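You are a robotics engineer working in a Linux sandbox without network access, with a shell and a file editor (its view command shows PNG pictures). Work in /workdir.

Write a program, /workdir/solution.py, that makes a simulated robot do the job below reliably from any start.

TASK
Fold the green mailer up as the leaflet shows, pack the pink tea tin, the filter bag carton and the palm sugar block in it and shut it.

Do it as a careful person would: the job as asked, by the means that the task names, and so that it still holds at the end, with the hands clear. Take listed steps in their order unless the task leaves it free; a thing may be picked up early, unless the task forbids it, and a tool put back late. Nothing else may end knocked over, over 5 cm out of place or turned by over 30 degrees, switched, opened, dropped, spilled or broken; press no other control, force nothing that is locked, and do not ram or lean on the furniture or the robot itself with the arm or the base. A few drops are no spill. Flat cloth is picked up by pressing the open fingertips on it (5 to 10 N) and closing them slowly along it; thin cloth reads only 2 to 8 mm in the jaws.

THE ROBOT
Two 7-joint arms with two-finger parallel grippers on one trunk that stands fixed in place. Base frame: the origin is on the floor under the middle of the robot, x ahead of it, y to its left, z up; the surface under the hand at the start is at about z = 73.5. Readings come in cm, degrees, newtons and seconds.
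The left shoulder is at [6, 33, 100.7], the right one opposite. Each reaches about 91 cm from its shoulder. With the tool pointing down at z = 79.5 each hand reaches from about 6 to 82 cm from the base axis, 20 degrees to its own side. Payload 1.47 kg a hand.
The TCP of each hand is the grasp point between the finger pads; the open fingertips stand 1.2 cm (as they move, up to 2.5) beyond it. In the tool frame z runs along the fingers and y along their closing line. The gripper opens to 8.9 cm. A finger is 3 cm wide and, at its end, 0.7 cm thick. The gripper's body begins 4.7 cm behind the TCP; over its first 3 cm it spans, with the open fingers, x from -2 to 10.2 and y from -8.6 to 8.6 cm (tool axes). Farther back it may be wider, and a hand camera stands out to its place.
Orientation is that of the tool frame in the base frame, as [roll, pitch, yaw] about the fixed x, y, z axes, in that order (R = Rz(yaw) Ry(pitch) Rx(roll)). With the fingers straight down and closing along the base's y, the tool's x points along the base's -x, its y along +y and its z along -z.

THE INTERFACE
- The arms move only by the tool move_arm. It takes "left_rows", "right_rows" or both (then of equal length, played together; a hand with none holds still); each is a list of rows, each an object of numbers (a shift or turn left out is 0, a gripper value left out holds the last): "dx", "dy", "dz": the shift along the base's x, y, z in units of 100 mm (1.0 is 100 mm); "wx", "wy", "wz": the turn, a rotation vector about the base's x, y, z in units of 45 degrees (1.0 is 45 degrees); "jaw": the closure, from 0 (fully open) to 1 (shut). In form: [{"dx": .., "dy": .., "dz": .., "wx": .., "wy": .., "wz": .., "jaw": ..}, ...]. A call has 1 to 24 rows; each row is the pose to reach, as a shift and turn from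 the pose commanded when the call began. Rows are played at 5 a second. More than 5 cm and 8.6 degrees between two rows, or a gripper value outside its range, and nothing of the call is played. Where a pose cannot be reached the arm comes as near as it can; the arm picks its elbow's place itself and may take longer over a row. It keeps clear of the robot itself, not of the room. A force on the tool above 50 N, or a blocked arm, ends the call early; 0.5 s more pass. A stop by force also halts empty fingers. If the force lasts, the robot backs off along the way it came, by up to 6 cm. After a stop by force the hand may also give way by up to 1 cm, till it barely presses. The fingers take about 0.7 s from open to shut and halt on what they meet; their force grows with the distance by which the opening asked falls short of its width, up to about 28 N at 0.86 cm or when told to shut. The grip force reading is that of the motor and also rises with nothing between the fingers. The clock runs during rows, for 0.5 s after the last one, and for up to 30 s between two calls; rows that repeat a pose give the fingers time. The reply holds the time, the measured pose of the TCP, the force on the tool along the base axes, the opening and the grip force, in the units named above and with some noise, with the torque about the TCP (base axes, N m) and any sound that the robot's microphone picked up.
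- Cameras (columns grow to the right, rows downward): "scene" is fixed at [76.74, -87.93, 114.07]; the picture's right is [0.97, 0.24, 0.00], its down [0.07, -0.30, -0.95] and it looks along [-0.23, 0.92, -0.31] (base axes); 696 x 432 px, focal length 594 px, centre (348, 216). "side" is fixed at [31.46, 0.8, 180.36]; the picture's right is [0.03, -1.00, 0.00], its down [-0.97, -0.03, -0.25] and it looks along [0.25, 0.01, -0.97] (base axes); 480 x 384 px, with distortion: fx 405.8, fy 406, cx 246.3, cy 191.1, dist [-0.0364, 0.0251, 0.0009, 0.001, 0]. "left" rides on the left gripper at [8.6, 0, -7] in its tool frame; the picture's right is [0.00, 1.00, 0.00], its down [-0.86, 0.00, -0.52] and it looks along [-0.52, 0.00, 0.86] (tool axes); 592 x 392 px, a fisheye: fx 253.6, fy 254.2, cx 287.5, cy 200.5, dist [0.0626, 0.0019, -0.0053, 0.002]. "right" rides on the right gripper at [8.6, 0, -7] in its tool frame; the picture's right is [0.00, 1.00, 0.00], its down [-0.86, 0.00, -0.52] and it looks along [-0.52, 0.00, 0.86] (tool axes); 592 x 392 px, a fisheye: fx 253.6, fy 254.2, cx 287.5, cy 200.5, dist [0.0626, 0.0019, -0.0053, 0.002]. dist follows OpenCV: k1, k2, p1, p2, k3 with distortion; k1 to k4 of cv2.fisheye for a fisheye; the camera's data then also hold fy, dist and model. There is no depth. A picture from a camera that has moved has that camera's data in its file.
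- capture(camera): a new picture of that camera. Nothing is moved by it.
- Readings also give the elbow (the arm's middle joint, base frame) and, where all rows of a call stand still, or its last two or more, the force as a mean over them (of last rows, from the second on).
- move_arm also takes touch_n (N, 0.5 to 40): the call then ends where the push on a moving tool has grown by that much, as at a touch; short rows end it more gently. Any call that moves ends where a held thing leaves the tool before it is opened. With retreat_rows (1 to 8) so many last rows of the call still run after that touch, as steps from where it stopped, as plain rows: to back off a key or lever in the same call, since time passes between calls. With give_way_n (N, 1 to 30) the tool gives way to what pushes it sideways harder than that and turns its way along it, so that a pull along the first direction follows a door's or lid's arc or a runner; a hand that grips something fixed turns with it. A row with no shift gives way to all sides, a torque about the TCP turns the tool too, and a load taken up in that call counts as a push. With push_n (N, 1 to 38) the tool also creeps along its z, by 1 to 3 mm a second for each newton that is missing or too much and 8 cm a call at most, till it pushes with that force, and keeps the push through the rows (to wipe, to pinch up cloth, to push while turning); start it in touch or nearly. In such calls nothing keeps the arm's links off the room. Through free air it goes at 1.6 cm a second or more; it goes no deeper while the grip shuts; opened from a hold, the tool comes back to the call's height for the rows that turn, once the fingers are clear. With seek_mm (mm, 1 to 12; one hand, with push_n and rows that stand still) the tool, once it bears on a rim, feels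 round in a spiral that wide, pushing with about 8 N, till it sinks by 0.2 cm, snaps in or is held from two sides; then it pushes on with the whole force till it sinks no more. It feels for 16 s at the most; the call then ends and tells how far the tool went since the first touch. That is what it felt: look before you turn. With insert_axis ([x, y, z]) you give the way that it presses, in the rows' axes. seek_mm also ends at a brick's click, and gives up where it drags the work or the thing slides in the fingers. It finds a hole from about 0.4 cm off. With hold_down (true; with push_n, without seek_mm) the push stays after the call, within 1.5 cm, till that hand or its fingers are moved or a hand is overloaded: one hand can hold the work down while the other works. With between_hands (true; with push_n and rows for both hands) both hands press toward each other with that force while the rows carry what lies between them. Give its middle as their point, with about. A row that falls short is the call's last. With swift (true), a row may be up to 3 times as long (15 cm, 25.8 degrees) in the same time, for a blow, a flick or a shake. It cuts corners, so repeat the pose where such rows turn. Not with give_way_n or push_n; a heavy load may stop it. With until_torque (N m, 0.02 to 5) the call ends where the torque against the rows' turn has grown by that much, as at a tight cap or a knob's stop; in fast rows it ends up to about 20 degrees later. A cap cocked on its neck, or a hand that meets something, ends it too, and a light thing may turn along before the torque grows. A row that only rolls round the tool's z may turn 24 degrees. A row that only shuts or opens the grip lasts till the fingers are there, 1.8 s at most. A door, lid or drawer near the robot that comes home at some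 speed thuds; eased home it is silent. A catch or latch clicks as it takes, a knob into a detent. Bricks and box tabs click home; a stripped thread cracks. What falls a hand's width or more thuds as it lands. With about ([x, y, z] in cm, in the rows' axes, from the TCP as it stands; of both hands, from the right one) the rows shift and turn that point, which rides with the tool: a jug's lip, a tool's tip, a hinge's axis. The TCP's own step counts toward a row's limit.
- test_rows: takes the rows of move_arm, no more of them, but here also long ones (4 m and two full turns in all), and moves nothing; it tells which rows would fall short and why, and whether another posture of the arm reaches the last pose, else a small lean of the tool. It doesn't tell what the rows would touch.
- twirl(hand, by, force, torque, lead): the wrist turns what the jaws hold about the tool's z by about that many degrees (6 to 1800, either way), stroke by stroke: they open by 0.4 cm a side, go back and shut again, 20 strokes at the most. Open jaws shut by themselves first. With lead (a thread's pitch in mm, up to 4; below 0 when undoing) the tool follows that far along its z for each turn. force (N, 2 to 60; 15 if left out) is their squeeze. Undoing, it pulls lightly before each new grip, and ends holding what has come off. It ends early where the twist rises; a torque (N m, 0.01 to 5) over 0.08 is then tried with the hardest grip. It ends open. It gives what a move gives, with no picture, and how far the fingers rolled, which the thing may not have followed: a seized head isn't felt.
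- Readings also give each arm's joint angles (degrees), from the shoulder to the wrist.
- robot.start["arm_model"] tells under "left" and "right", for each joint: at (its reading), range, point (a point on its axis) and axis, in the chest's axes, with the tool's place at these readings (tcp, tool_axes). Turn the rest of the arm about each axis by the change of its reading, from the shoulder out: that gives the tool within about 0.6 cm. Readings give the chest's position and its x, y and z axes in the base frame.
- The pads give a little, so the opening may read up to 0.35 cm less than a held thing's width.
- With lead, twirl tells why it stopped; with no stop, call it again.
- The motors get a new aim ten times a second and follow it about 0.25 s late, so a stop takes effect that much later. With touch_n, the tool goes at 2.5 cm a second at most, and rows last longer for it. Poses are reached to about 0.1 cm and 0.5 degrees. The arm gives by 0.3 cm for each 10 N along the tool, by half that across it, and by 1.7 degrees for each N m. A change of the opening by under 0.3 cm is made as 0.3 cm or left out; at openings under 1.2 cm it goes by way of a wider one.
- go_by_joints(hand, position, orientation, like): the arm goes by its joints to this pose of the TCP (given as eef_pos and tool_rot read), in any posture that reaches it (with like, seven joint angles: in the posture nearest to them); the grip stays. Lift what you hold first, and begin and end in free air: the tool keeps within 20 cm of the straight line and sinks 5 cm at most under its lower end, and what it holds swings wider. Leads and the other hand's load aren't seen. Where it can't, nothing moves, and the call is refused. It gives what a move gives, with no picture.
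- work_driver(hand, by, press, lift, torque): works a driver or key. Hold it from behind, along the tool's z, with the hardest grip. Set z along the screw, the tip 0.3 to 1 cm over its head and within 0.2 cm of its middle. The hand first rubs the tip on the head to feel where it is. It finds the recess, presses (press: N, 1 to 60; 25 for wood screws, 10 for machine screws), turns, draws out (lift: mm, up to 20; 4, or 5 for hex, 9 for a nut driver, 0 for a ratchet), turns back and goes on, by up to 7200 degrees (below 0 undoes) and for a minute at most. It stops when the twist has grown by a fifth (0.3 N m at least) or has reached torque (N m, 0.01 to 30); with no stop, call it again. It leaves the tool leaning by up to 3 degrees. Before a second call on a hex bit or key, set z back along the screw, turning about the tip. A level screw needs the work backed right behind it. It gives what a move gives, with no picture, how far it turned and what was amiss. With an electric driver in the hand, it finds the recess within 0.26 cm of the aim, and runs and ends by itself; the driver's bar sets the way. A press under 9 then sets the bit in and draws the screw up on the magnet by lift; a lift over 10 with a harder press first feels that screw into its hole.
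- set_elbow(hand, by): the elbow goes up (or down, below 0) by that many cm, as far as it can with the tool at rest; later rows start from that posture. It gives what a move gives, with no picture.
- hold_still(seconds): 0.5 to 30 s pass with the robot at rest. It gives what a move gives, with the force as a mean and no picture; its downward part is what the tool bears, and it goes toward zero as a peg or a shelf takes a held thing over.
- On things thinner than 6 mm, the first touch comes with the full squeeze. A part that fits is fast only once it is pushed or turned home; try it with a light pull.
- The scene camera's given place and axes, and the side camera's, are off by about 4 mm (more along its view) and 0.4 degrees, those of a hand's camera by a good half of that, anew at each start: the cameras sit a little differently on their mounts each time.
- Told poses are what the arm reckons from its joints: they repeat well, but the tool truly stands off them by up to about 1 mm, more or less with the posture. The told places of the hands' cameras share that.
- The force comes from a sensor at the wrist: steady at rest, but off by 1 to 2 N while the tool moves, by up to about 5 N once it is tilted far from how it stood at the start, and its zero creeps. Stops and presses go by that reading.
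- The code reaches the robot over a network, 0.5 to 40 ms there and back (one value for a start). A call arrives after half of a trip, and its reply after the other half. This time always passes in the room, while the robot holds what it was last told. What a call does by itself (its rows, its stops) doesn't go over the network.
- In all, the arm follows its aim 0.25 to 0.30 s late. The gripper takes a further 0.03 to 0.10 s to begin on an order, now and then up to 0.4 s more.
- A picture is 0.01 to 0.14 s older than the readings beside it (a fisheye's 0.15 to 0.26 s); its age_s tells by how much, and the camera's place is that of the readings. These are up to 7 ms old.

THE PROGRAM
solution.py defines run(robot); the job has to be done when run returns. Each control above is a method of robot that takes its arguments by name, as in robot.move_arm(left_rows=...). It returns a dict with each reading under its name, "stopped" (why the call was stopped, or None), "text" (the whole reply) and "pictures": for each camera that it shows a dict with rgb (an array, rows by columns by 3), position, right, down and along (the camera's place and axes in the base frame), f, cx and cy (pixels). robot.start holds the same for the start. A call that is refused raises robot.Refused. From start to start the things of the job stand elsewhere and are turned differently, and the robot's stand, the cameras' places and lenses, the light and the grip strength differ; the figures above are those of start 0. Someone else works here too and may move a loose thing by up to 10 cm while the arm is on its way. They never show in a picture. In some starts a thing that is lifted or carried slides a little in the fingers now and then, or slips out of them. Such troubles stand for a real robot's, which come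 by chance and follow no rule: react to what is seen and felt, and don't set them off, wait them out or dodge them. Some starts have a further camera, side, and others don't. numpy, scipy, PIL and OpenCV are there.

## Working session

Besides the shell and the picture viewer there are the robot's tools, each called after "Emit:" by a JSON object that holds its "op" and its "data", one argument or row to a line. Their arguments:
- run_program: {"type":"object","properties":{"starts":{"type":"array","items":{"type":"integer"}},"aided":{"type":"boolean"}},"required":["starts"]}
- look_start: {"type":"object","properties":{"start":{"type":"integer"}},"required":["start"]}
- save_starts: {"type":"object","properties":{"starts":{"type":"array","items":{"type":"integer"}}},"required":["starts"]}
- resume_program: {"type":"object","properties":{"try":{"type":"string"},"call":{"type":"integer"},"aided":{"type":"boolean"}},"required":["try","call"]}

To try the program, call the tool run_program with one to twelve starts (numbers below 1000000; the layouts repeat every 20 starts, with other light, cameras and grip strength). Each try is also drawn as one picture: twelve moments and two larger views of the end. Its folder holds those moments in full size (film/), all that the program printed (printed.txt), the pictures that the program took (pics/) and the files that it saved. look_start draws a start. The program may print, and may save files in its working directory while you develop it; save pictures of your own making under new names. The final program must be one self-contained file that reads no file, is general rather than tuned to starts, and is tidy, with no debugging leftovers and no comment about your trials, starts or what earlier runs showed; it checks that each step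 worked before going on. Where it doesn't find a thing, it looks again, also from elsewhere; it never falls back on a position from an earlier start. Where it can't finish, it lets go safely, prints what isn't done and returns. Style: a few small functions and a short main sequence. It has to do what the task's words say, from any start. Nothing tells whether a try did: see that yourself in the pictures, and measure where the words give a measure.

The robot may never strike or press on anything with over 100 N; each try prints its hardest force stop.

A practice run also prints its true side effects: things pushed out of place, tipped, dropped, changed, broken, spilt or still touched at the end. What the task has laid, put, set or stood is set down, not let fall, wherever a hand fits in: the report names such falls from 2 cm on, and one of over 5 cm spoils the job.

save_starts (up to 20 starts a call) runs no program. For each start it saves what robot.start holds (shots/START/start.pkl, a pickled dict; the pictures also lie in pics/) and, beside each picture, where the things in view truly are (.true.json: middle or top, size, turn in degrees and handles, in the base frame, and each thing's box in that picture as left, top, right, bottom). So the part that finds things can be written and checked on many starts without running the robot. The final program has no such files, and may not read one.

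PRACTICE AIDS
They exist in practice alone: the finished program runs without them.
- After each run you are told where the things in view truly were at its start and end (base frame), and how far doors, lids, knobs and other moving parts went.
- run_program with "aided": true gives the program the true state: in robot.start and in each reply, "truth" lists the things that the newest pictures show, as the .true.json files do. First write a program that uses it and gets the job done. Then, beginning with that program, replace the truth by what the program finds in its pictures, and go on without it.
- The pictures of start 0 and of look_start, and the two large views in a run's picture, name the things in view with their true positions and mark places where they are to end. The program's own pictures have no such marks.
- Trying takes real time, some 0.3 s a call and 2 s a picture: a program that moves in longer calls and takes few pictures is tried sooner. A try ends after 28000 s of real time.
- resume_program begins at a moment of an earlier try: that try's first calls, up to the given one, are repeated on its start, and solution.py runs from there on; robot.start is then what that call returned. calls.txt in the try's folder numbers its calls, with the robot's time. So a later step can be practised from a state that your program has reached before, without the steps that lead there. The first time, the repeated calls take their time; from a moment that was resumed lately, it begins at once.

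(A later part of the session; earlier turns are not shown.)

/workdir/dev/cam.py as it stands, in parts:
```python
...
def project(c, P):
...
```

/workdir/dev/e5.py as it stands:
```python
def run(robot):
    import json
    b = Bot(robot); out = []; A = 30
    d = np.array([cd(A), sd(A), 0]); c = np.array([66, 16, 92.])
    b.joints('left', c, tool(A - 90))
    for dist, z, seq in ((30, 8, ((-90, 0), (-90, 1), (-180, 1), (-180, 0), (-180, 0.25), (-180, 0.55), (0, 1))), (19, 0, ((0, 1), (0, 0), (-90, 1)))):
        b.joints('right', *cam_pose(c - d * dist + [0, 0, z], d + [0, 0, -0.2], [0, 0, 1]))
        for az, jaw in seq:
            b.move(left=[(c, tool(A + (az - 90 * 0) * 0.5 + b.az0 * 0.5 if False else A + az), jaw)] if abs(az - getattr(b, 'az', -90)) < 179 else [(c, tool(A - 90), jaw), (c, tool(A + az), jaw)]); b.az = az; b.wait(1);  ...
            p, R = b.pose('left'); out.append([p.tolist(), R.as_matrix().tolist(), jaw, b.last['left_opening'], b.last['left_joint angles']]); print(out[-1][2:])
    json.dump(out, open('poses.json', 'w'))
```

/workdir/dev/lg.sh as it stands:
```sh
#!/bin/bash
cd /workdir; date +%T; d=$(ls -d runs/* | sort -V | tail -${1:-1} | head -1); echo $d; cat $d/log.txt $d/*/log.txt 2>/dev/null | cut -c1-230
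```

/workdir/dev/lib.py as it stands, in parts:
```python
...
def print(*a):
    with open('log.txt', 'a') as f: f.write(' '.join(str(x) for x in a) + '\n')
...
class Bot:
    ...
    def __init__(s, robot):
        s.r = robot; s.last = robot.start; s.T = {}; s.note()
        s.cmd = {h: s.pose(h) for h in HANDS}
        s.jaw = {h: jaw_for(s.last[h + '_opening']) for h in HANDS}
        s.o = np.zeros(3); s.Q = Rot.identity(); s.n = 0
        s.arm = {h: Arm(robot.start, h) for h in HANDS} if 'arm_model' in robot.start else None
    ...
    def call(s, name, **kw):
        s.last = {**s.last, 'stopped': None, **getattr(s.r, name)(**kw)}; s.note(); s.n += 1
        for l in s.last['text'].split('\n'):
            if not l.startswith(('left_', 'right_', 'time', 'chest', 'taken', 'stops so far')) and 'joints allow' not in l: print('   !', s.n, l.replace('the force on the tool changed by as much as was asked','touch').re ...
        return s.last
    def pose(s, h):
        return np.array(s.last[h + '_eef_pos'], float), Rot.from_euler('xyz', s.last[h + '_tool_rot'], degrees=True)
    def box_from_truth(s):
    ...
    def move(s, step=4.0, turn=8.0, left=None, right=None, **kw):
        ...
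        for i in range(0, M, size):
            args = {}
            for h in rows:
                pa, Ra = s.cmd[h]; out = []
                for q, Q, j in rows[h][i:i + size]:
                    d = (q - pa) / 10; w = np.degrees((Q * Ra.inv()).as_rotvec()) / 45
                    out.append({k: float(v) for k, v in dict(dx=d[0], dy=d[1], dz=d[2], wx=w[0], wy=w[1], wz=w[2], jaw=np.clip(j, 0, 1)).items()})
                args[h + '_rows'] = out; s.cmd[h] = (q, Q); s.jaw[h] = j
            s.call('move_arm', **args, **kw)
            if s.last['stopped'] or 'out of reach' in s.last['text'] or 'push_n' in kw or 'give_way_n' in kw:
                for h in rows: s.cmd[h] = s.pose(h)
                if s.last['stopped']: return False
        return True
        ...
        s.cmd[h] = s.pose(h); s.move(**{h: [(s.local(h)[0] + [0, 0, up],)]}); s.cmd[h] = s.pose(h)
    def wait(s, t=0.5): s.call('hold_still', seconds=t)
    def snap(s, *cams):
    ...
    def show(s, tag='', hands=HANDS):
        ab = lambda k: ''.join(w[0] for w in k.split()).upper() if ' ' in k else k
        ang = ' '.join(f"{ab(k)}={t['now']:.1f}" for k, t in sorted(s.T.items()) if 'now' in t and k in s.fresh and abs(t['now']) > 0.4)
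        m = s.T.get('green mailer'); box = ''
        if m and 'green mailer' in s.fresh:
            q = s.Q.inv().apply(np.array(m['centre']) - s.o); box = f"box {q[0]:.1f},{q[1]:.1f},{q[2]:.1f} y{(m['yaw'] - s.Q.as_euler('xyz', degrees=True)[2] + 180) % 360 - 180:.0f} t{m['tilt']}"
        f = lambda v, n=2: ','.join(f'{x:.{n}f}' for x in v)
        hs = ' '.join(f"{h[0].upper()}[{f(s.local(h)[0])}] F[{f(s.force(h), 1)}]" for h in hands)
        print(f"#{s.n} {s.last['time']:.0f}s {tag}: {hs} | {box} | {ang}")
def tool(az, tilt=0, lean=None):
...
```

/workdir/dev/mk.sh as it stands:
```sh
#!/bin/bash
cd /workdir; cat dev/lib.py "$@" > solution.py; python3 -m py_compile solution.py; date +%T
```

```bash
cd /workdir
cat dev/cam.py dev/rect.py | head -80; python3 - <<'E'
import json,glob,numpy as np
for s in range(20):
    T={}
    for f in glob.glob(f'shots/{s}/pics/*.true.json'):
        for t in json.load(open(f))['things']: T[t['name']]=t
    m=T['green mailer']; b=T.get('order board')
    oth=[k for k in T if not k.startswith('green') and k not in('order board','pink tea tin','filter bag carton','palm sugar block')]
    g=[T[k]['centre'][:2] for k in ('pink tea tin','filter bag carton','palm sugar block') if k in T]
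    print(s,m['centre'][:2],m['yaw'],'| board',b and (b['centre'][:2],b['yaw']),g,oth)
E
```

```text
import numpy as np, cv2
def project(c, P):
    P = np.atleast_2d(np.asarray(P, float))
    M = np.array([c['right'], c['down'], c['along']], float)
    q = (P - np.asarray(c['position'])) @ M.T
    z = q[:, 2]
    if c.get('model') == 'fisheye':
        r = np.hypot(q[:, 0], q[:, 1]); t = np.arctan2(r, z); k = c['dist']
        s = t * (1 + k[0] * t**2 + k[1] * t**4 + k[2] * t**6 + k[3] * t**8) / np.maximum(r, 1e-9)
        x, y = q[:, 0] * s, q[:, 1] * s
    else:
        x, y = q[:, 0] / z, q[:, 1] / z
        if 'dist' in c:
            k1, k2, p1, p2, k3 = c['dist']; r2 = x * x + y * y; g = 1 + k1 * r2 + k2 * r2**2 + k3 * r2**3
            x, y = x * g + 2 * p1 * x * y + p2 * (r2 + 2 * x * x), y * g + p1 * (r2 + 2 * y * y) + 2 * p2 * x * y
    return np.column_stack([c['cx'] + c['f'] * x, c['cy'] + c.get('fy', c['f']) * y])
def rays(c, uv):
    uv = np.atleast_2d(np.asarray(uv, float))
    x = (uv[:, 0] - c['cx']) / c['f']; y = (uv[:, 1] - c['cy']) / c.get('fy', c['f'])
    if c.get('model') == 'fisheye':
        d = np.hypot(x, y); t = d.copy(); k = c['dist']
        for _ in range(12): t = d / (1 + k[0] * t**2 + k[1] * t**4 + k[2] * t**6 + k[3] * t**8)
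        s = np.sin(t) / np.maximum(d, 1e-9); q = np.column_stack([x * s, y * s, np.cos(t)])
    else:
        if 'dist' in c:
            u = cv2.undistortPoints(np.column_stack([x, y])[:, None], np.eye(3), np.array(c['dist'], float))[:, 0]; x, y = u.T
        q = np.column_stack([x, y, np.ones_like(x)])
    return q @ np.array([c['right'], c['down'], c['along']], float)
def on_plane(c, uv, z):
    r = rays(c, uv); p = np.asarray(c['position'], float)
    return p + r * ((z - p[2]) / r[:, 2])[:, None]
import sys,json; sys.path.insert(0,'dev')
from cam import *
from PIL import Image
c0=np.array([60.5,26.4]); a=np.radians(-99.2)
S=30
u,v=np.meshgrid(np.arange(-24*S,24*S)/S, -np.arange(-31*S,14*S)/S)
P=np.stack([c0[0]+u*np.cos(a)-v*np.sin(a),c0[1]+u*np.sin(a)+v*np.cos(a),np.full_like(u,73.8)],-1)
def rect(n):
    c=json.load(open(f'runs/002_start11/pics/{n}_left.json')); im=np.array(Image.open(f'runs/002_start11/pics/{n}_left.png').convert('RGB'))
    uv=project(c,P.reshape(-1,3)).reshape(*u.shape,2).astype(np.float32)
    return cv2.remap(im,uv[...,0],uv[...,1],cv2.INTER_CUBIC)
A=rect('009'); B=rect('005')
A[v>7]=B[v>7]
A=np.clip(A*1.4,0,255).astype(np.uint8)
for k in range(-24,25,2):
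    x=(k+24)*S; cv2.line(A,(x,0),(x,A.shape[0]),(255,255,255) if k%10==0 else (150,150,255),1) if k%2==0 else 0; cv2.putText(A,str(k),(x+2,12),0,0.4,(255,255,0))
for k in range(-14,31,2):
    y=(31-k)*S; cv2.line(A,(0,y),(A.shape[1],y),(255,255,255) if k%10==0 else (150,150,255),1); cv2.putText(A,str(k),(2,y-2),0,0.4,(255,255,0))
Image.fromarray(A).save('/tmp/a.png')
0 [50.1, 0.3] 23.0 | board ([64.8, -24.7], 94.0) [[73.8, -24.1], [64.8, -24.7], [55.8, -25.4]] []
1 [43.9, 12.2] -126.0 | board ([54.2, -22.4], 57.0) [[61.8, -27.3], [54.2, -22.4], [46.6, -17.6]] []
2 [48.7, 16.5] -83.0 | board ([56.8, -20.9], 64.0) [[64.9, -24.9], [56.8, -20.9], [48.8, -16.9]] []
3 [40.2, 10.9] -47.0 | board ([62.8, -28.6], -102.0) [[54.0, -26.8], [62.8, -28.6], [71.6, -30.4]] []
4 [42.5, 24.2] -121.0 | board ([43.9, -11.7], -87.0) [[34.9, -12.1], [43.9, -11.7], [52.9, -11.3]] []
5 [47.3, 8.8] -111.0 | board None [[69.1, -17.5], [67.1, -26.3], [65.2, -35.0]] []
6 [64.3, 13.6] 10.0 | board ([59.5, -12.0], 120.0) [[67.3, -7.5], [59.5, -12.0], [51.7, -16.5]] []
7 [44.1, 19.6] -127.0 | board ([52.1, -17.4], -84.0) [[43.1, -18.3], [52.1, -17.4], [61.0, -16.5]] []
8 [57.3, 7.3] 7.0 | board None [[66.8, -26.2], [57.8, -25.4], [48.8, -24.6]] []
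9 [58.9, 20.8] -62.0 | board ([65.8, -20.3], 177.0) [[66.2, -11.4], [65.8, -20.3], [65.4, -29.3]] []
10 [44.9, 34.2] -133.0 | board ([58.5, -12.0], 159.0) [[61.7, -3.6], [58.5, -12.0], [55.3, -20.5]] []
11 [60.5, 26.4] -99.0 | board ([57.1, -17.9], -1.0) [[56.9, -26.9], [57.1, -17.9], [57.3, -8.9]] []
12 [49.6, 13.2] 67.0 | board None [[60.2, -12.9], [59.7, -21.8], [59.2, -30.8]] []
13 [46.3, 15.0] -79.0 | board ([57.1, -26.0], 121.0) [[64.9, -21.4], [57.1, -26.0], [49.4, -30.6]] []
14 [56.7, 8.7] -4.0 | board None [[52.9, -27.1], [61.7, -28.9], [70.5, -30.8]] []
15 [40.8, 27.4] -155.0 | board ([57.3, -16.1], 53.0) [[64.4, -21.6], [57.3, -16.1], [50.2, -10.7]] []
16 [50.2, 12.3] 1.0 | board ([56.1, -20.1], 9.0) [[57.5, -29.0], [56.1, -20.1], [54.7, -11.2]] []
17 [57.2, 8.1] -132.0 | board None [[52.8, -23.8], [61.5, -26.1], [70.2, -28.5]] []
18 [56.0, 22.9] -58.0 | board None [[58.8, -12.5], [52.7, -19.2], [46.7, -25.8]] []
19 [41.4, 22.1] -40.0 | board None [[62.0, -19.5], [64.7, -10.9], [67.3, -2.3]] []
```

```bash
cd /workdir && cat > dev/lay.py <<'E'
import sys,json,glob; sys.path.insert(0,'dev')
from cam import *
from PIL import Image
S=2.6
x,y=np.meshgrid(np.arange(125,5,-1/S),np.arange(75,-55,-1/S),indexing='ij')
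P=np.stack([x,y,np.full_like(x,73.5)],-1)
tiles=[]
for s in range(20):
    f=glob.glob(f'shots/{s}/pics/*side.png')[0]; c=json.load(open(f[:-4]+'.json')); im=np.array(Image.open(f).convert('RGB'))
    uv=project(c,P.reshape(-1,3)).reshape(*x.shape,2).astype(np.float32)
    A=cv2.remap(im,uv[...,0],uv[...,1],cv2.INTER_LINEAR); A=np.clip(A*(110/A[A>0].mean()),0,255).astype(np.uint8)
    px=lambda X,Y:(int((75-Y)*S),int((125-X)*S))
    for X in (25,50,75,100): cv2.line(A,px(X,75),px(X,-55),(255,255,0),1)
    cv2.line(A,px(125,0),px(5,0),(255,255,0),1)
    cv2.putText(A,str(s),(4,18),0,0.7,(255,255,255),2); tiles.append(A)
Image.fromarray(np.vstack([np.hstack(tiles[i:i+5]) for i in range(0,20,5)])).save('/tmp/a.png')
E
python3 dev/lay.py
```

```text
(no output)
```

View /tmp/a.png

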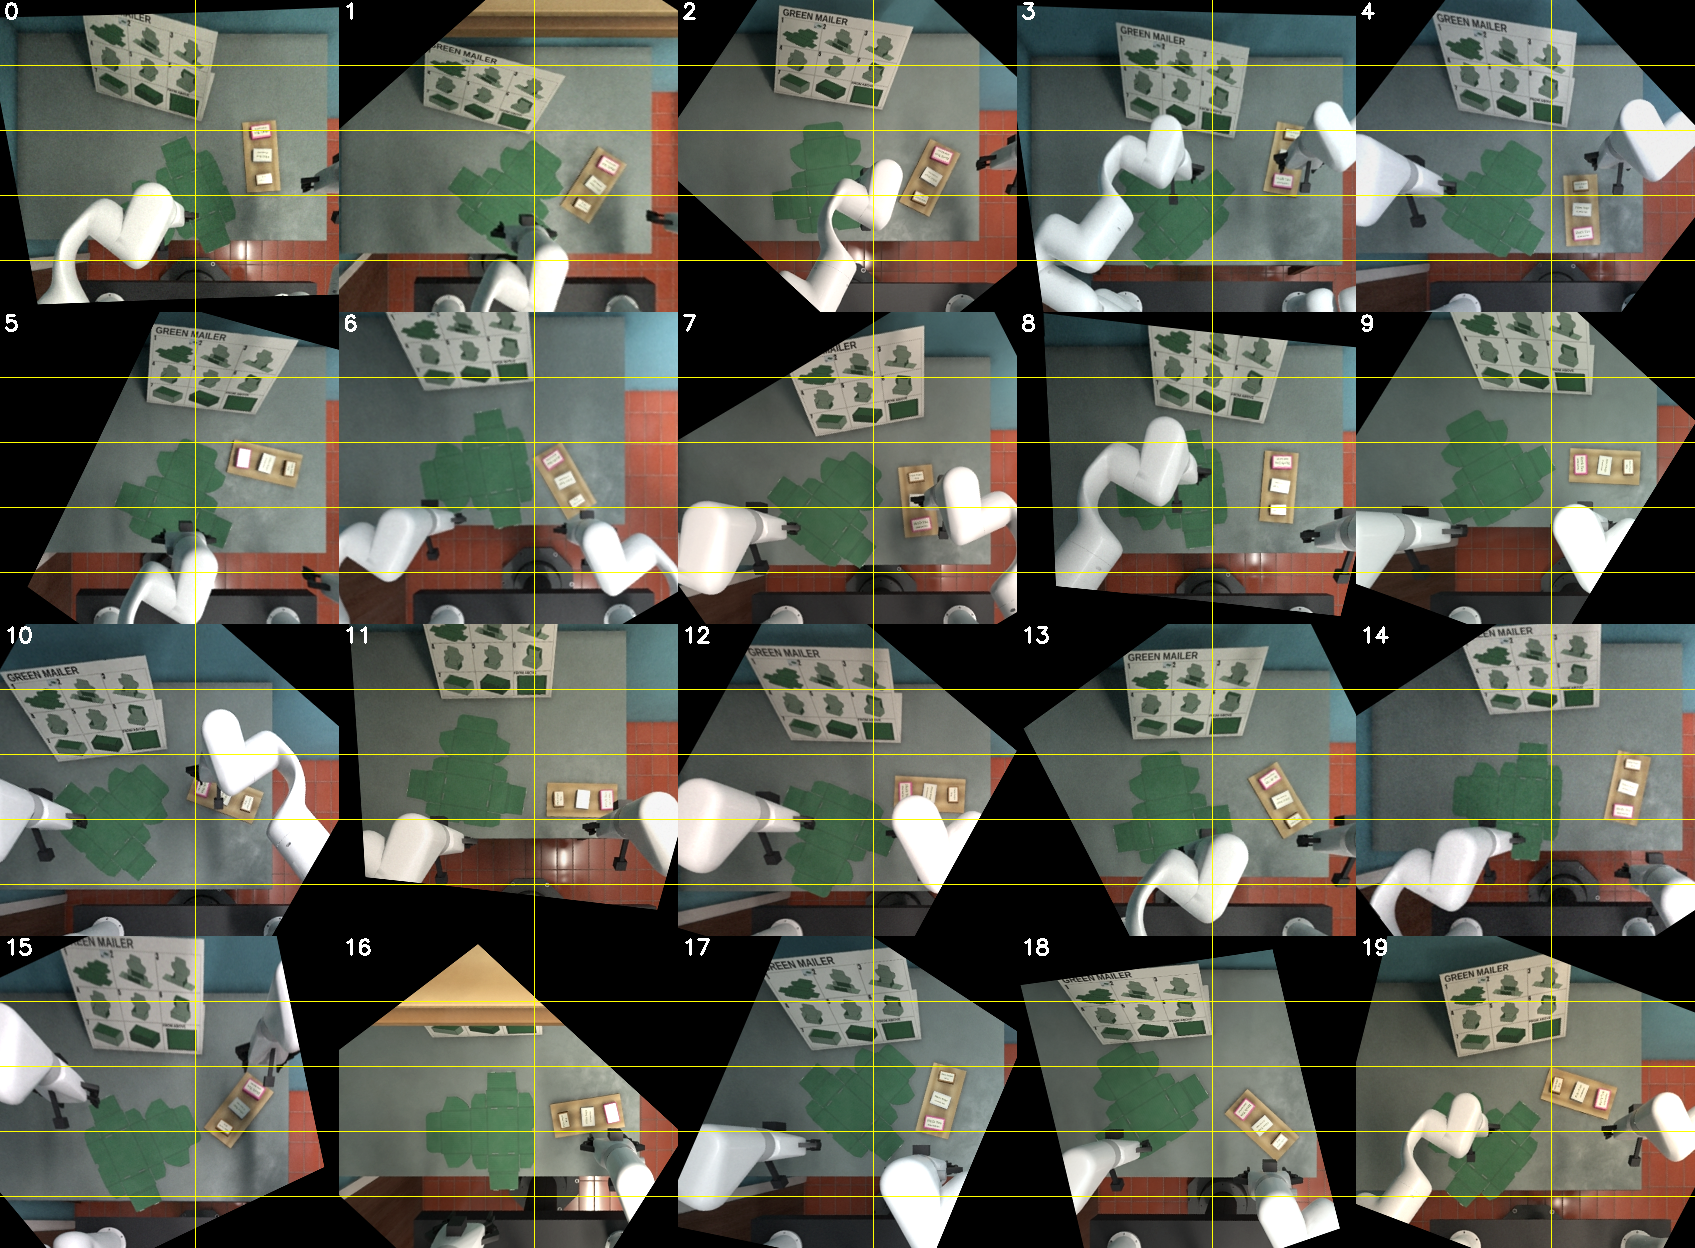

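```bash
cd /workdir
cat > dev/lib2.py <<'E'
import numpy as np, cv2, time
from scipy.spatial.transform import Rotation as Rot
HANDS = ('left', 'right')
def print(*a):
    with open('log.txt', 'a') as f: f.write(' '.join(str(x) for x in a) + '\n')
def sd(a): return np.sin(np.radians(a))
def cd(a): return np.cos(np.radians(a))
def wrap(a): return (a + 180) % 360 - 180
def azimuth(v): return np.degrees(np.arctan2(v[1], v[0]))
def turned(v, a): return np.array([v[0] * cd(a) - v[1] * sd(a), v[0] * sd(a) + v[1] * cd(a)])
def tip_reach(jaw): return 1.2 + 3.5465 * np.sin(0.85 * jaw) + 4.2039 * (np.cos(0.85 * jaw) - 1)
def jaw_for(w):
    js = np.linspace(1, 0, 51)
    return float(np.interp(w, 2 * (0.9 + 3.5465 * np.cos(0.85 * js) - 4.2039 * np.sin(0.85 * js)), js))
def swing(lean): return Rot.from_rotvec([-lean[1], lean[0], 0], degrees=True)
def tcp_of(P):
    R = swing(P[4:6]) * Rot.from_euler('xz', [180, P[3]], degrees=True)
    return P[:3] - R.apply([0, 0, tip_reach(P[6])]), R
def pose_of(p, R, jaw):
    up = -R.apply([0, 0, 1]); lean = turned([np.degrees(np.arccos(min(up[2], 1))), 0], azimuth(up))
    return np.r_[p - up * tip_reach(jaw), azimuth((swing(lean).inv() * R).apply([1, 0, 0])), lean, jaw]
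def to_base(P, f): return np.r_[turned(P[:2], f[2]) + f[:2], P[2] + f[3], P[3] + f[2], turned(P[4:6], f[2]), P[6]]
def to_box(P, f): return np.r_[turned(P[:2] - f[:2], -f[2]), P[2] - f[3], P[3] - f[2], turned(P[4:6], -f[2]), P[6]]
def but(P, **kw):
    P = np.array(P, float)
    for k, v in kw.items():
        if k[0] == 'd': P['u v z az lu lv jaw'.split().index(k[1:])] += v
        else: P['u v z az lu lv jaw'.split().index(k)] = v
    return P
class Bot:
    def __init__(s, robot):
        s.r = robot; s.last = robot.start; s.T = {}; s.note(); s.n = 0
        s.f = np.array([0, 0, 0, 73.5]); s.shoulder = {'left': np.array([6, 33.]), 'right': np.array([6, -33.])}
        s.jaw = {h: jaw_for(s.last[h + '_opening']) for h in HANDS}
        s.cmd = {}; s.sync(*HANDS); s.trace = []
    def note(s):
        s.fresh = set()
        for t in s.last.get('truth') or []:
            k = t['name'].replace('green mailer ', ''); s.T[k] = t; s.fresh.add(k)
    def call(s, name, **kw):
        s.last = {**s.last, 'stopped': None, **getattr(s.r, name)(**kw)}; s.note(); s.n += 1
        for l in s.last['text'].split('\n'):
            if not l.startswith(('left_', 'right_', 'time', 'chest', 'taken', 'stops so far')) and 'joints allow' not in l and 'as much as was asked' not in l:
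                print('   !', s.n, l[:200])
        return s.last
    def measured(s, h):
        P = pose_of(np.array(s.last[h + '_eef_pos']), Rot.from_euler('xyz', s.last[h + '_tool_rot'], degrees=True), s.jaw[h])
        near = azimuth(P[:2] - s.shoulder[h]) + s.last[h + '_joint angles'][6] * (1 if h == 'left' else -1)
        P[3] = near + wrap(P[3] - near)
        return P
    def sync(s, *hs):
        for h in hs: s.cmd[h] = s.measured(h)
    def at(s, h): return to_box(s.measured(h), s.f)
    def aim(s, h): return to_box(s.cmd[h], s.f)
    def force(s, h): F = s.last[h + '_force']; return np.r_[turned(F, -s.f[2]), F[2]]
    def locate(s):
        m = s.T['green mailer']; s.f = np.array([*m['centre'][:2], m['yaw'], 73.5])
    def move(s, paths, step=4.0, turn=8.0, **kw):
        full = {}
        for h, path in paths.items():
            full[h] = [s.cmd[h]]
            for w in path:
                P = to_base(np.array(w, float), s.f); prev = full[h][-1]
                near = prev[3] if abs(wrap(P[3] - prev[3])) < 25 else azimuth(P[:2] - s.shoulder[h])
                P[3] = near + wrap(P[3] - near); full[h].append(P)
        rows = {h: [] for h in full}
        for i in range(1, max(map(len, full.values()))):
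            seg = {h: (p[min(i, len(p)) - 1], p[min(i, len(p) - 1)]) for h, p in full.items()}
            n = max(int(np.ceil(max(np.linalg.norm((b - a)[:3]) / step, np.linalg.norm((b - a)[3:6]) / turn, abs(b - a)[6] * 4, 1) - 1e-6)) for a, b in seg.values())
            for h, (a, b) in seg.items(): rows[h] += list(np.linspace(a, b, n + 1)[1:])
        M = len(rows[h]); size = int(np.ceil(M / np.ceil(M / 21)))
        for i in range(0, M, size):
            args = {}
            for h in rows:
                p0, R0 = tcp_of(s.cmd[h]); args[h + '_rows'] = []
                for P in rows[h][i:i + size]:
                    p, R = tcp_of(P); vals = np.r_[(p - p0) / 10, (R * R0.inv()).as_rotvec(degrees=True) / 45, np.clip(P[6], 0, 1)]
                    args[h + '_rows'].append(dict(zip('dx dy dz wx wy wz jaw'.split(), vals.tolist())))
                s.cmd[h] = P; s.jaw[h] = P[6]
            s.call('move_arm', **args, **kw)
            if s.last['stopped'] or 'out of reach' in s.last['text'] or 'push_n' in kw:
                s.sync(*rows)
                if s.last['stopped']: return False
        return True
    def go(s, h, *path, **kw): return s.move({h: path}, **kw)
    def hold(s, h, P, n=22):
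        s.go(h, but(P, dz=3), but(P, dz=0.5)); s.go(h, *[s.aim(h)] * 3, push_n=n, hold_down=True, insert_axis=[0, 0, -1])
    def unhold(s, h, up=3):
        s.sync(h); s.go(h, but(s.at(h), dz=up), step=1.5); s.sync(h)
    def wait(s, t=0.5): s.call('hold_still', seconds=t)
    def snap(s, *cams):
        for c in cams: s.call('capture', camera=c)
    def show(s, tag='', hands=HANDS):
        ab = lambda k: ''.join(w[0] for w in k.split()).upper() if ' ' in k else k
        ang = ' '.join(f"{ab(k)}={t['now']:.1f}" for k, t in sorted(s.T.items()) if 'now' in t and k in s.fresh and abs(t['now']) > 0.9)
        m = s.T.get('green mailer'); box = ''
        if m and 'green mailer' in s.fresh:
            q = turned(np.array(m['centre'][:2]) - s.f[:2], -s.f[2]); box = f"box {q[0]:.1f},{q[1]:.1f},{m['centre'][2] - 73.6:.1f} y{wrap(m['yaw'] - s.f[2]):.0f}" + (f" t{m['tilt']}" if m['tilt'] else '')
        f = lambda v, n=2: ','.join(f'{x:.{n}f}' for x in v)
        hs = ' '.join(f"{h[0].upper()}[{f(s.at(h)[:3])}] F[{f(s.force(h), 1)}]" for h in hands)
        print(f"#{s.n} {s.last['time']:.0f}s {tag}: {hs} | {box} | {ang}")
def other(h): return HANDS[h == 'left']
E
cat > dev/e7.py <<'E'
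def find_edge(b, h, hinge, az, L):
    e = turned([1, 0], az); P = np.r_[hinge + e * (L + 2.5), 4, az, 0, 0, 1]
    b.go(h, P, but(P, z=0.6)); b.sync(h)
    b.go(h, but(P, z=-0.6), step=0.2, touch_n=2)
    P = but(P, z=b.at(h)[2] + 0.1); b.go(h, P, P)
    b.go(h, but(P, du=-2 * e[0], dv=-2 * e[1]), step=0.15, touch_n=2.5)
    return np.r_[b.at(h)[:2], P[2:]]
def run(robot):
    b = Bot(robot); b.locate()
    b.move({'left': [[2.5, 6, 25, 90, 0, 30, 0]], 'right': [[2.5, -18, 25, -90, 0, 0, 1]]})
    b.snap('scene', 'side'); b.show('start')
    b.hold('left', [2.5, 2.7, 1.1, 90, 0, 30, 0], 25); b.show('hold')
    h = 'right'; L = 6.3
    P = find_edge(b, h, np.array([2.5, -5.9]), -90, L); b.show('edge')
    for d in (0.7, 1.1):
        b.go(h, but(P, dv=d), step=0.3); b.show('pre')
    for t in (3, 6, 10, 15, 20, 30, 40, 50, 60, 70, 80):
        d = np.interp(t, [12, 30, 60, 90], [1.15, 0.75, 0.45, 0.35])
        b.go(h, but(P, dv=L * (1 - cd(t)) + d, dz=L * sd(t) + 0.1), step=0.5); b.show(f'arc {t}', [h])
    b.go(h, but(P, dv=L + 0.2, dz=4.3), step=0.5); b.show('down', [h])
    for t in range(100, 151, 10):
        k = 15 * min(1, (t - 90) / 30)
        c = np.array([-5.9 - 4.3 * cd(t) - 0.15 * sd(t), 0.15 + 4.3 * sd(t) - 0.15 * cd(t)]) + 1.55 * np.array([-cd(k), -sd(k)])
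        b.go(h, [2.5, c[0] + 0.2, c[1], -90, 0, -k, 1], step=1); b.show(f'arc {t}', [h])
    b.go(h, but(b.aim(h), dv=-2, dz=2.5), but(b.aim(h), dv=-5, dz=2.5), but(b.aim(h), dv=-8, dz=2.5), step=1.5); b.show('free')
    b.snap('scene')
E
sed -i 's#dev/lib.py#${LIB:-dev/lib2.py}#' dev/mk.sh; dev/mk.sh dev/e7.py
```

```text
15:04:08
```

Emit:
{"op": "run_program", "data": {
  "starts": [16],
  "aided": true
}}

```text
start 16: the program ran to its end; ended at 41 s after 32 calls; force stops 0; side effects: mailer is still touched; picture: runs/019_start16/film.png
truly, at the start (base frame, cm): green mailer middle [50.2, 12.3, 73.6], turned 1.0 degrees; pink tea tin middle [57.5, -29.0, 75.4], turned 13.0 degrees; green mailer inside top [50.2, 12.7, 73.8], turned 1.0 degrees; filter bag carton middle [56.1, -20.1, 75.3], turned 4.0 degrees; palm sugar block middle [54.7, -11.2, 75.3], turned 12.0 degrees; order board middle [56.1, -20.1, 73.9], turned 9.0 degrees; green mailer left outer wall middle [37.7, 12.0, 73.6], turned to -0.0 degrees (shut 90.0, open 0.0); green mailer left wall top middle [34.2, 11.9, 73.6], turned to -0.0 degrees (shut 90.0, open 0.0); green mailer left inner wall middle [30.8, 11.9, 73.6], turned to -0.0 degrees (shut 90.0, open 0.0); green mailer left back ear middle [38.4, 21.0, 73.6], turned to 0.0 degrees (shut 90.0, open 0.0); green mailer left front ear middle [38.8, 3.1, 73.6], turned to -0.0 degrees (shut 90.0, open 0.0); green mailer front wall middle [50.4, 3.3, 73.6], turned to 0.0 degrees (shut 90.0, open 0.0); green mailer back wall middle [50.0, 21.4, 73.6], turned to -0.0 degrees (shut 90.0, open 0.0); green mailer right front ear middle [62.0, 3.7, 73.6], turned to -0.0 degrees (shut 90.0, open 0.0); green mailer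 left lid wing middle [39.3, 30.1, 73.6], turned to 0.0 degrees (shut 90.0, open 0.0); green mailer lid middle [49.8, 30.3, 73.6], turned to -0.0 degrees (shut 90.0, open 0.0)
truly, at the end (base frame, cm): green mailer middle [50.4, 12.5, 73.6], turned 2.0 degrees; pink tea tin middle [57.5, -29.0, 75.4], turned 13.0 degrees; green mailer inside top [50.4, 12.9, 73.8], turned 2.0 degrees; filter bag carton middle [56.1, -20.1, 75.3], turned 4.0 degrees; palm sugar block middle [54.7, -11.2, 75.3], turned 12.0 degrees; green mailer back wall middle [50.2, 21.5, 73.7], turned to 0.0 degrees (shut 90.0, open 0.0); green mailer front wall middle [50.7, 3.5, 73.7], turned to 1.5 degrees (shut 90.0, open 0.0); green mailer right outer wall middle [62.9, 12.8, 73.6], turned to 0.0 degrees (shut 90.0, open 0.0); green mailer right back ear middle [61.8, 21.7, 73.7], turned to 0.1 degrees (shut 90.0, open 0.0); green mailer right front ear middle [62.3, 3.9, 73.7], turned to 0.0 degrees (shut 90.0, open 0.0); green mailer right wall top middle [66.4, 12.9, 73.7], turned to -0.0 degrees (shut 90.0, open 0.0); green mailer lid middle [49.9, 30.4, 73.7], turned to -0.0 degrees (shut 90.0, open 0.0); green mailer left front ear middle [39.0, 3.2, 73.7], turned to 0.0 degrees (shut 90.0, open 0.0); green mailer left back ear middle [38.5, 21.1, 73.7], turned to 0.0 degrees (shut 90.0, open 0.0); green mailer left outer wall middle [37.9, 12.1, 73.7], turned to 0.4 degrees (shut 90.0, open 0.0); green mailer right lid wing middle [60.4, 30.8, 73.7], turned to 0.0 degrees (shut 90.0, open 0.0)
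truly, parts that move: green mailer left outer wall turns from 90 (shut) to 0 (open) degrees: -0 at the start, -0 to 0.4 on the way, 0.4 at the end; green mailer left wall top turns from 90 (shut) to 0 (open) degrees: -0 at the start, -0 to -0 on the way, -0 at the end; green mailer left inner wall turns from 90 (shut) to 0 (open) degrees: -0 at the start, -0 to -0 on the way, -0 at the end; green mailer left back ear turns from 90 (shut) to 0 (open) degrees: 0 at the start, 0 to 0 on the way, 0 at the end; green mailer left front ear turns from 90 (shut) to 0 (open) degrees: -0 at the start, -0 to -0 on the way, 0 at the end; green mailer front wall turns from 90 (shut) to 0 (open) degrees: 0 at the start, 0 to 14.9 on the way, 1.5 at the end; green mailer back wall turns from 90 (shut) to 0 (open) degrees: -0 at the start, -0 to 0.1 on the way, 0 at the end; green mailer right front ear turns from 90 (shut) to 0 (open) degrees: -0 at the start, -0 to -0 on the way, 0 at the end
```

```bash
cd /workdir && dev/lg.sh
```

```text
15:05:13
runs/019_start16
#4 8s start: L[2.50,6.07,24.98] F[0.9,-1.3,0.0] R[2.49,-17.91,24.98] F[-0.2,0.3,0.1] | box 0.0,0.0,0.0 y0 | 
#6 11s hold: L[2.61,2.69,1.02] F[-6.0,0.5,21.9] R[2.47,-17.94,25.01] F[0.2,-0.0,-0.1] | box 0.0,0.0,0.0 y0 | 
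#10 19s edge: L[2.69,2.68,0.98] F[-5.7,-0.0,24.2] R[2.60,-13.68,0.17] F[0.5,-0.7,-0.1] | box 0.1,-0.0,0.0 y0 | 
#11 20s pre: L[2.70,2.69,0.98] F[-5.4,0.3,23.9] R[2.70,-13.64,0.06] F[-1.3,-9.0,2.5] | box 0.1,-0.0,0.0 y0 | 
#12 21s pre: L[2.83,2.80,0.99] F[-3.2,1.1,23.0] R[2.83,-13.46,0.05] F[0.5,-11.9,2.8] | box 0.2,0.2,0.0 y1 | 
#13 22s arc 3: R[2.84,-13.47,0.26] F[1.3,-11.6,-0.7] | box 0.2,0.2,0.0 y1 | FW=1.8
#14 23s arc 6: R[2.85,-13.44,0.54] F[1.3,-11.6,-1.1] | box 0.2,0.2,0.0 y1 | FW=4.4
#15 23s arc 10: R[2.82,-13.39,1.01] F[1.7,-10.8,-1.4] | box 0.2,0.2,0.0 y1 | FW=8.7
#16 24s arc 15: R[2.84,-13.28,1.47] F[1.9,-10.6,-1.7] | box 0.2,0.2,0.1 y1 | FW=12.9
#17 25s arc 20: R[2.76,-13.08,2.16] F[0.5,-5.1,-1.4] | box 0.2,0.2,0.0 y1 | FW=14.9
#18 27s arc 30: R[2.58,-12.00,3.32] F[0.0,0.2,0.0] | box 0.2,0.2,0.0 y1 | FW=1.5
#19 28s arc 40: R[2.56,-11.49,4.21] F[0.0,0.0,-0.1] | box 0.2,0.2,0.0 y1 | FW=1.5
#20 29s arc 50: R[2.59,-10.82,5.02] F[-0.1,0.0,0.0] | box 0.2,0.2,0.0 y1 | FW=1.5
#21 30s arc 60: R[2.54,-9.98,5.60] F[0.0,0.2,-0.2] | box 0.2,0.2,0.0 y1 | FW=1.5
#22 32s arc 70: R[2.53,-9.01,6.06] F[0.0,0.0,-0.1] | box 0.2,0.2,0.0 y1 | FW=1.5
#23 33s arc 80: R[2.56,-8.02,6.36] F[0.1,0.1,-0.1] | box 0.2,0.2,0.0 y1 | FW=1.5
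#24 34s down: R[2.57,-7.11,4.34] F[0.1,0.1,-0.1] | box 0.2,0.2,0.0 y1 | FW=1.5
#25 35s arc 100: R[2.46,-6.53,4.22] F[0.0,0.1,0.0] | box 0.2,0.2,0.0 y1 | FW=1.5
#26 36s arc 110: R[2.44,-5.83,3.94] F[-0.1,0.0,-0.3] | box 0.2,0.2,0.0 y1 | FW=1.5
#27 37s arc 120: R[2.46,-5.14,3.47] F[0.2,-0.2,-0.1] | box 0.2,0.2,0.0 y1 | FW=1.5
#28 38s arc 130: R[2.48,-4.48,3.07] F[-0.1,-0.2,-0.1] | box 0.2,0.2,0.0 y1 | FW=1.5
#29 38s arc 140: R[2.46,-3.96,2.54] F[-0.0,-0.3,0.0] | box 0.2,0.2,0.0 y1 | FW=1.5
#30 39s arc 150: R[2.51,-3.45,1.94] F[-0.1,-0.3,-0.1] | box 0.2,0.2,0.0 y1 | FW=1.5
#31 41s free: L[2.88,2.80,0.98] F[-3.8,1.5,25.6] R[2.41,-11.41,4.50] F[-0.1,-0.1,0.0] | box 0.2,0.2,0.0 y1 | FW=1.5
```

```bash
cd /workdir && cat > dev/e7.py <<'E'
def find_edge(b, h, hinge, az, L):
    e = turned([1, 0], az); P = np.r_[hinge + e * (L + 2.5), 4, az, 0, 0, 1]
    b.go(h, P, but(P, z=0.6)); b.sync(h)
    b.go(h, but(P, z=-0.6), step=0.2, touch_n=2)
    P = but(P, z=b.at(h)[2] + 0.1); b.go(h, P, P)
    b.go(h, but(P, du=-2 * e[0], dv=-2 * e[1]), step=0.15, touch_n=2.5)
    return np.r_[b.at(h)[:2], P[2:]]
def run(robot):
    b = Bot(robot); b.locate()
    b.move({'left': [[2.5, 6, 25, 90, 0, 30, 0]], 'right': [[2.5, -18, 25, -90, 0, 0, 1]]})
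    b.snap('scene', 'side'); b.show('start')
    b.hold('left', [2.5, 2.7, 1.1, 90, 0, 30, 0], 28); b.show('hold')
    h = 'right'; L = 6.3
    P = find_edge(b, h, np.array([2.5, -5.9]), -90, L); b.show('edge')
    d0 = 0
    for i in range(4):
        miss = 15.5 + b.force(h)[1]
        if miss < 1: break
        d0 += miss / 14
        b.go(h, but(P, dv=d0, dz=0.05), step=0.3); b.show('pre')
    for t in (5, 10, 15, 20, 30, 40, 50, 60, 70):
        d = d0 - np.interp(t, [20, 45, 70], [0, 0.2, 0.5]); dz = -np.interp(t, [20, 45, 70], [0, 0.2, 0.35])
        b.go(h, but(P, dv=L * (1 - cd(t)) + d, dz=L * sd(t) + 0.1 + dz), step=0.5); b.show(f'arc {t}', [h])
    b.go(h, but(b.aim(h), dv=-1.2, dz=0.7), but(b.aim(h), dv=-6, dz=0), step=1); b.show('off'); b.sync(h)
    b.snap('scene')
E
dev/mk.sh dev/e7.py
```

```text
15:06:17
```

Emit:
{"op": "run_program", "data": {
  "starts": [16],
  "aided": true
}}

```text
start 16: the program ran to its end; ended at 33 s after 24 calls; force stops 0; side effects: mailer is still touched; picture: runs/020_start16/film.png
truly, at the start (base frame, cm): green mailer middle [50.2, 12.3, 73.6], turned 1.0 degrees; pink tea tin middle [57.5, -29.0, 75.4], turned 13.0 degrees; green mailer inside top [50.2, 12.7, 73.8], turned 1.0 degrees; filter bag carton middle [56.1, -20.1, 75.3], turned 4.0 degrees; palm sugar block middle [54.7, -11.2, 75.3], turned 12.0 degrees; order board middle [56.1, -20.1, 73.9], turned 9.0 degrees; green mailer left outer wall middle [37.7, 12.0, 73.6], turned to -0.0 degrees (shut 90.0, open 0.0); green mailer left wall top middle [34.2, 11.9, 73.6], turned to -0.0 degrees (shut 90.0, open 0.0); green mailer left inner wall middle [30.8, 11.9, 73.6], turned to -0.0 degrees (shut 90.0, open 0.0); green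 mailer left back ear middle [38.4, 21.0, 73.6], turned to 0.0 degrees (shut 90.0, open 0.0); green mailer left front ear middle [38.8, 3.1, 73.6], turned to -0.0 degrees (shut 90.0, open 0.0); green mailer front wall middle [50.4, 3.3, 73.6], turned to 0.0 degrees (shut 90.0, open 0.0); green mailer back wall middle [50.0, 21.4, 73.6], turned to -0.0 degrees (shut 90.0, open 0.0); green mailer right front ear middle [62.0, 3.7, 73.6], turned to -0.0 degrees (shut 90.0, open 0.0); green mailer left lid wing middle [39.3, 30.1, 73.6], turned to 0.0 degrees (shut 90.0, open 0.0); green mailer lid middle [49.8, 30.3, 73.6], turned to -0.0 degrees (shut 90.0, open 0.0)
truly, at the end (base frame, cm): green mailer middle [50.5, 12.5, 73.6], turned 2.0 degrees; pink tea tin middle [57.5, -29.0, 75.4], turned 13.0 degrees; green mailer inside top [50.5, 12.9, 73.8], turned 2.0 degrees; filter bag carton middle [56.1, -20.1, 75.3], turned 4.0 degrees; palm sugar block middle [54.7, -11.2, 75.3], turned 12.0 degrees; green mailer back wall middle [50.2, 21.6, 73.6], turned to 0.0 degrees (shut 90.0, open 0.0); green mailer front wall middle [50.8, 4.1, 75.4], turned to 34.3 degrees (shut 90.0, open 0.0); green mailer right outer wall middle [63.0, 13.0, 73.6], turned to 0.0 degrees (shut 90.0, open 0.0); green mailer right back ear middle [61.8, 21.8, 73.7], turned to 0.0 degrees (shut 90.0, open 0.0); green mailer right front ear middle [62.4, 4.5, 75.4], turned to 0.0 degrees (shut 90.0, open 0.0); green mailer right wall top middle [66.5, 13.1, 73.7], turned to -0.0 degrees (shut 90.0, open 0.0); green mailer lid middle [49.9, 30.5, 73.7], turned to -0.0 degrees (shut 90.0, open 0.0); green mailer left back ear middle [38.6, 21.1, 73.7], turned to 0.0 degrees (shut 90.0, open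 0.0); green mailer left outer wall middle [38.0, 12.1, 73.6], turned to 0.0 degrees (shut 90.0, open 0.0); green mailer left front ear middle [39.2, 3.8, 75.4], turned to 0.0 degrees (shut 90.0, open 0.0); green mailer right lid wing middle [60.4, 30.9, 73.7], turned to 0.0 degrees (shut 90.0, open 0.0)
truly, parts that move: green mailer left outer wall turns from 90 (shut) to 0 (open) degrees: -0 at the start, -0 to -0 on the way, 0 at the end; green mailer left wall top turns from 90 (shut) to 0 (open) degrees: -0 at the start, -0 to -0 on the way, -0 at the end; green mailer left inner wall turns from 90 (shut) to 0 (open) degrees: -0 at the start, -0 to -0 on the way, -0 at the end; green mailer left back ear turns from 90 (shut) to 0 (open) degrees: 0 at the start, 0 to 0 on the way, 0 at the end; green mailer left front ear turns from 90 (shut) to 0 (open) degrees: -0 at the start, -0 to -0 on the way, 0 at the end; green mailer front wall turns from 90 (shut) to 0 (open) degrees: 0 at the start, 0 to 73.9 on the way, 34.3 at the end; green mailer back wall turns from 90 (shut) to 0 (open) degrees: -0 at the start, -0 to -0 on the way, 0 at the end; green mailer right front ear turns from 90 (shut) to 0 (open) degrees: -0 at the start, -0 to -0 on the way, 0 at the end
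```

```bash
cd /workdir && dev/lg.sh
```

```text
15:06:55
runs/020_start16
#4 8s start: L[2.50,6.04,25.00] F[1.0,-1.3,0.0] R[2.51,-17.97,25.01] F[0.3,-0.0,0.2] | box 0.0,0.0,0.0 y0 | 
#6 11s hold: L[2.64,2.63,1.00] F[-6.7,0.5,24.3] R[2.44,-17.99,25.05] F[0.1,-0.2,0.0] | box 0.1,-0.0,0.0 y0 | 
#10 20s edge: L[2.71,2.63,0.96] F[-6.7,0.1,28.1] R[2.42,-13.68,0.12] F[-0.0,-0.6,-0.4] | box 0.1,-0.0,0.0 y0 | 
#11 21s pre: L[2.79,2.74,0.99] F[-5.3,1.3,27.4] R[2.64,-13.57,0.06] F[-1.4,-13.0,2.1] | box 0.2,0.1,0.0 y1 | 
#12 22s pre: L[2.81,2.77,0.99] F[-5.3,1.7,27.5] R[2.67,-13.54,0.07] F[-1.2,-13.7,2.5] | box 0.2,0.1,0.0 y1 | 
#13 22s pre: L[2.83,2.81,0.99] F[-4.9,2.2,27.3] R[2.73,-13.46,0.05] F[-1.1,-15.1,3.0] | box 0.2,0.2,0.0 y1 | 
#14 23s arc 5: R[2.73,-13.43,0.44] F[0.5,-13.9,-0.7] | box 0.2,0.2,0.0 y1 | FW=3.5
#15 24s arc 10: R[2.74,-13.38,0.96] F[0.4,-13.7,-1.0] | box 0.3,0.2,0.0 y1 | FW=8.1
#16 25s arc 15: R[2.75,-13.27,1.45] F[0.3,-13.8,-1.2] | box 0.3,0.2,0.0 y1 | FW=12.7
#17 26s arc 20: R[2.77,-13.08,2.08] F[1.0,-13.4,-0.2] | box 0.3,0.2,0.0 y1 | FW=18.5
#18 27s arc 30: R[2.77,-12.60,3.19] F[-1.0,-13.6,2.7] | box 0.3,0.2,0.0 y1 | FW=29.7
#19 28s arc 40: R[2.78,-11.88,4.24] F[-1.0,-13.3,6.1] | box 0.3,0.2,0.0 y1 | FW=41.5
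#20 29s arc 50: R[2.74,-10.92,5.17] F[-1.5,-10.5,7.7] | box 0.3,0.2,0.0 y1 | FW=53.7
#21 30s arc 60: R[2.75,-9.99,5.77] F[-0.3,-7.3,7.2] | box 0.3,0.2,0.0 y1 | FW=63.8
#22 31s arc 70: R[2.72,-8.91,6.18] F[-0.5,-5.4,6.1] | box 0.3,0.2,0.0 y1 | FW=73.9
#23 33s off: L[2.89,2.86,0.99] F[-4.2,2.8,27.3] R[2.48,-14.61,5.77] F[-0.1,0.1,-0.1] | box 0.3,0.2,0.0 y1 | FW=34.3
```

```bash
cd /workdir
cat > dev/steps.py <<'E'
def find_edge(b, h, point, az):
    e = turned([1, 0], az); P = np.r_[point + e * 2.5, 4, az, 0, 0, 1]
    b.go(h, P, but(P, z=0.6)); b.sync(h)
    b.go(h, but(P, z=-0.6), step=0.2, touch_n=2)
    P = but(P, z=b.at(h)[2] + 0.1); b.go(h, P, P)
    b.go(h, but(P, du=-2 * e[0], dv=-2 * e[1]), step=0.15, touch_n=2)
    return np.r_[b.at(h)[:2], P[2:]]
def under(hinge, az, t, r, k):
    """Pose whose leading bottom edge touches the underside of a panel that stands at t degrees."""
    e = turned([1, 0], az)
    return np.r_[hinge + e * (r * cd(t) + 0.15 * sd(t) + 1.55 * cd(k)), 0.15 + r * sd(t) - 0.15 * cd(t) - 1.55 * sd(k), az, e * k, 1]
E
cat > dev/e8.py <<'E'
def run(robot):
    b = Bot(robot); b.locate(); h = 'right'; H = np.array([2.5, -5.9])
    b.go(h, [2.5, -16, 5, -90, 0, -25, 1], but(under(H, -90, 25, 4.3, 25), dv=-3))
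    arc = lambda t: under(H, -90, t, 4.3, np.interp(t, [90, 140], [25, 10]))
    b.go(h, *[arc(t) for t in range(25, 91, 13)]); b.show('90')
    for top in (135, 145, 152, 158):
        b.go(h, *[arc(t) for t in np.linspace(90, top, 6)]); b.show(f'at {top}', [h])
        b.go(h, *[arc(t) for t in np.linspace(top, 75, 5)]); b.show('rest', [h])
        if b.T['front wall']['now'] > 86: break
    b.go(h, but(b.aim(h), dv=-3, dz=5)); b.snap('scene')
    b.unhold('left'); b.locate()
    b.move({'left': [[-5, 12, 15, 90, 0, 0, 1], [-9.5, 25, 10, 109, 0, 0, 1]], 'right': [[-5, -14, 15, -90, 0, 0, 1], [-16, -3, 15, -170, -30, 0, 1]]}); b.snap('scene', 'side'); b.show('moved')
E
dev/mk.sh dev/steps.py dev/e8.py; tail -3 runs/020_start16/calls.txt
```

```text
15:10:34
22 30.8 s move_arm
23 32.7 s move_arm
24 32.7 s capture
```

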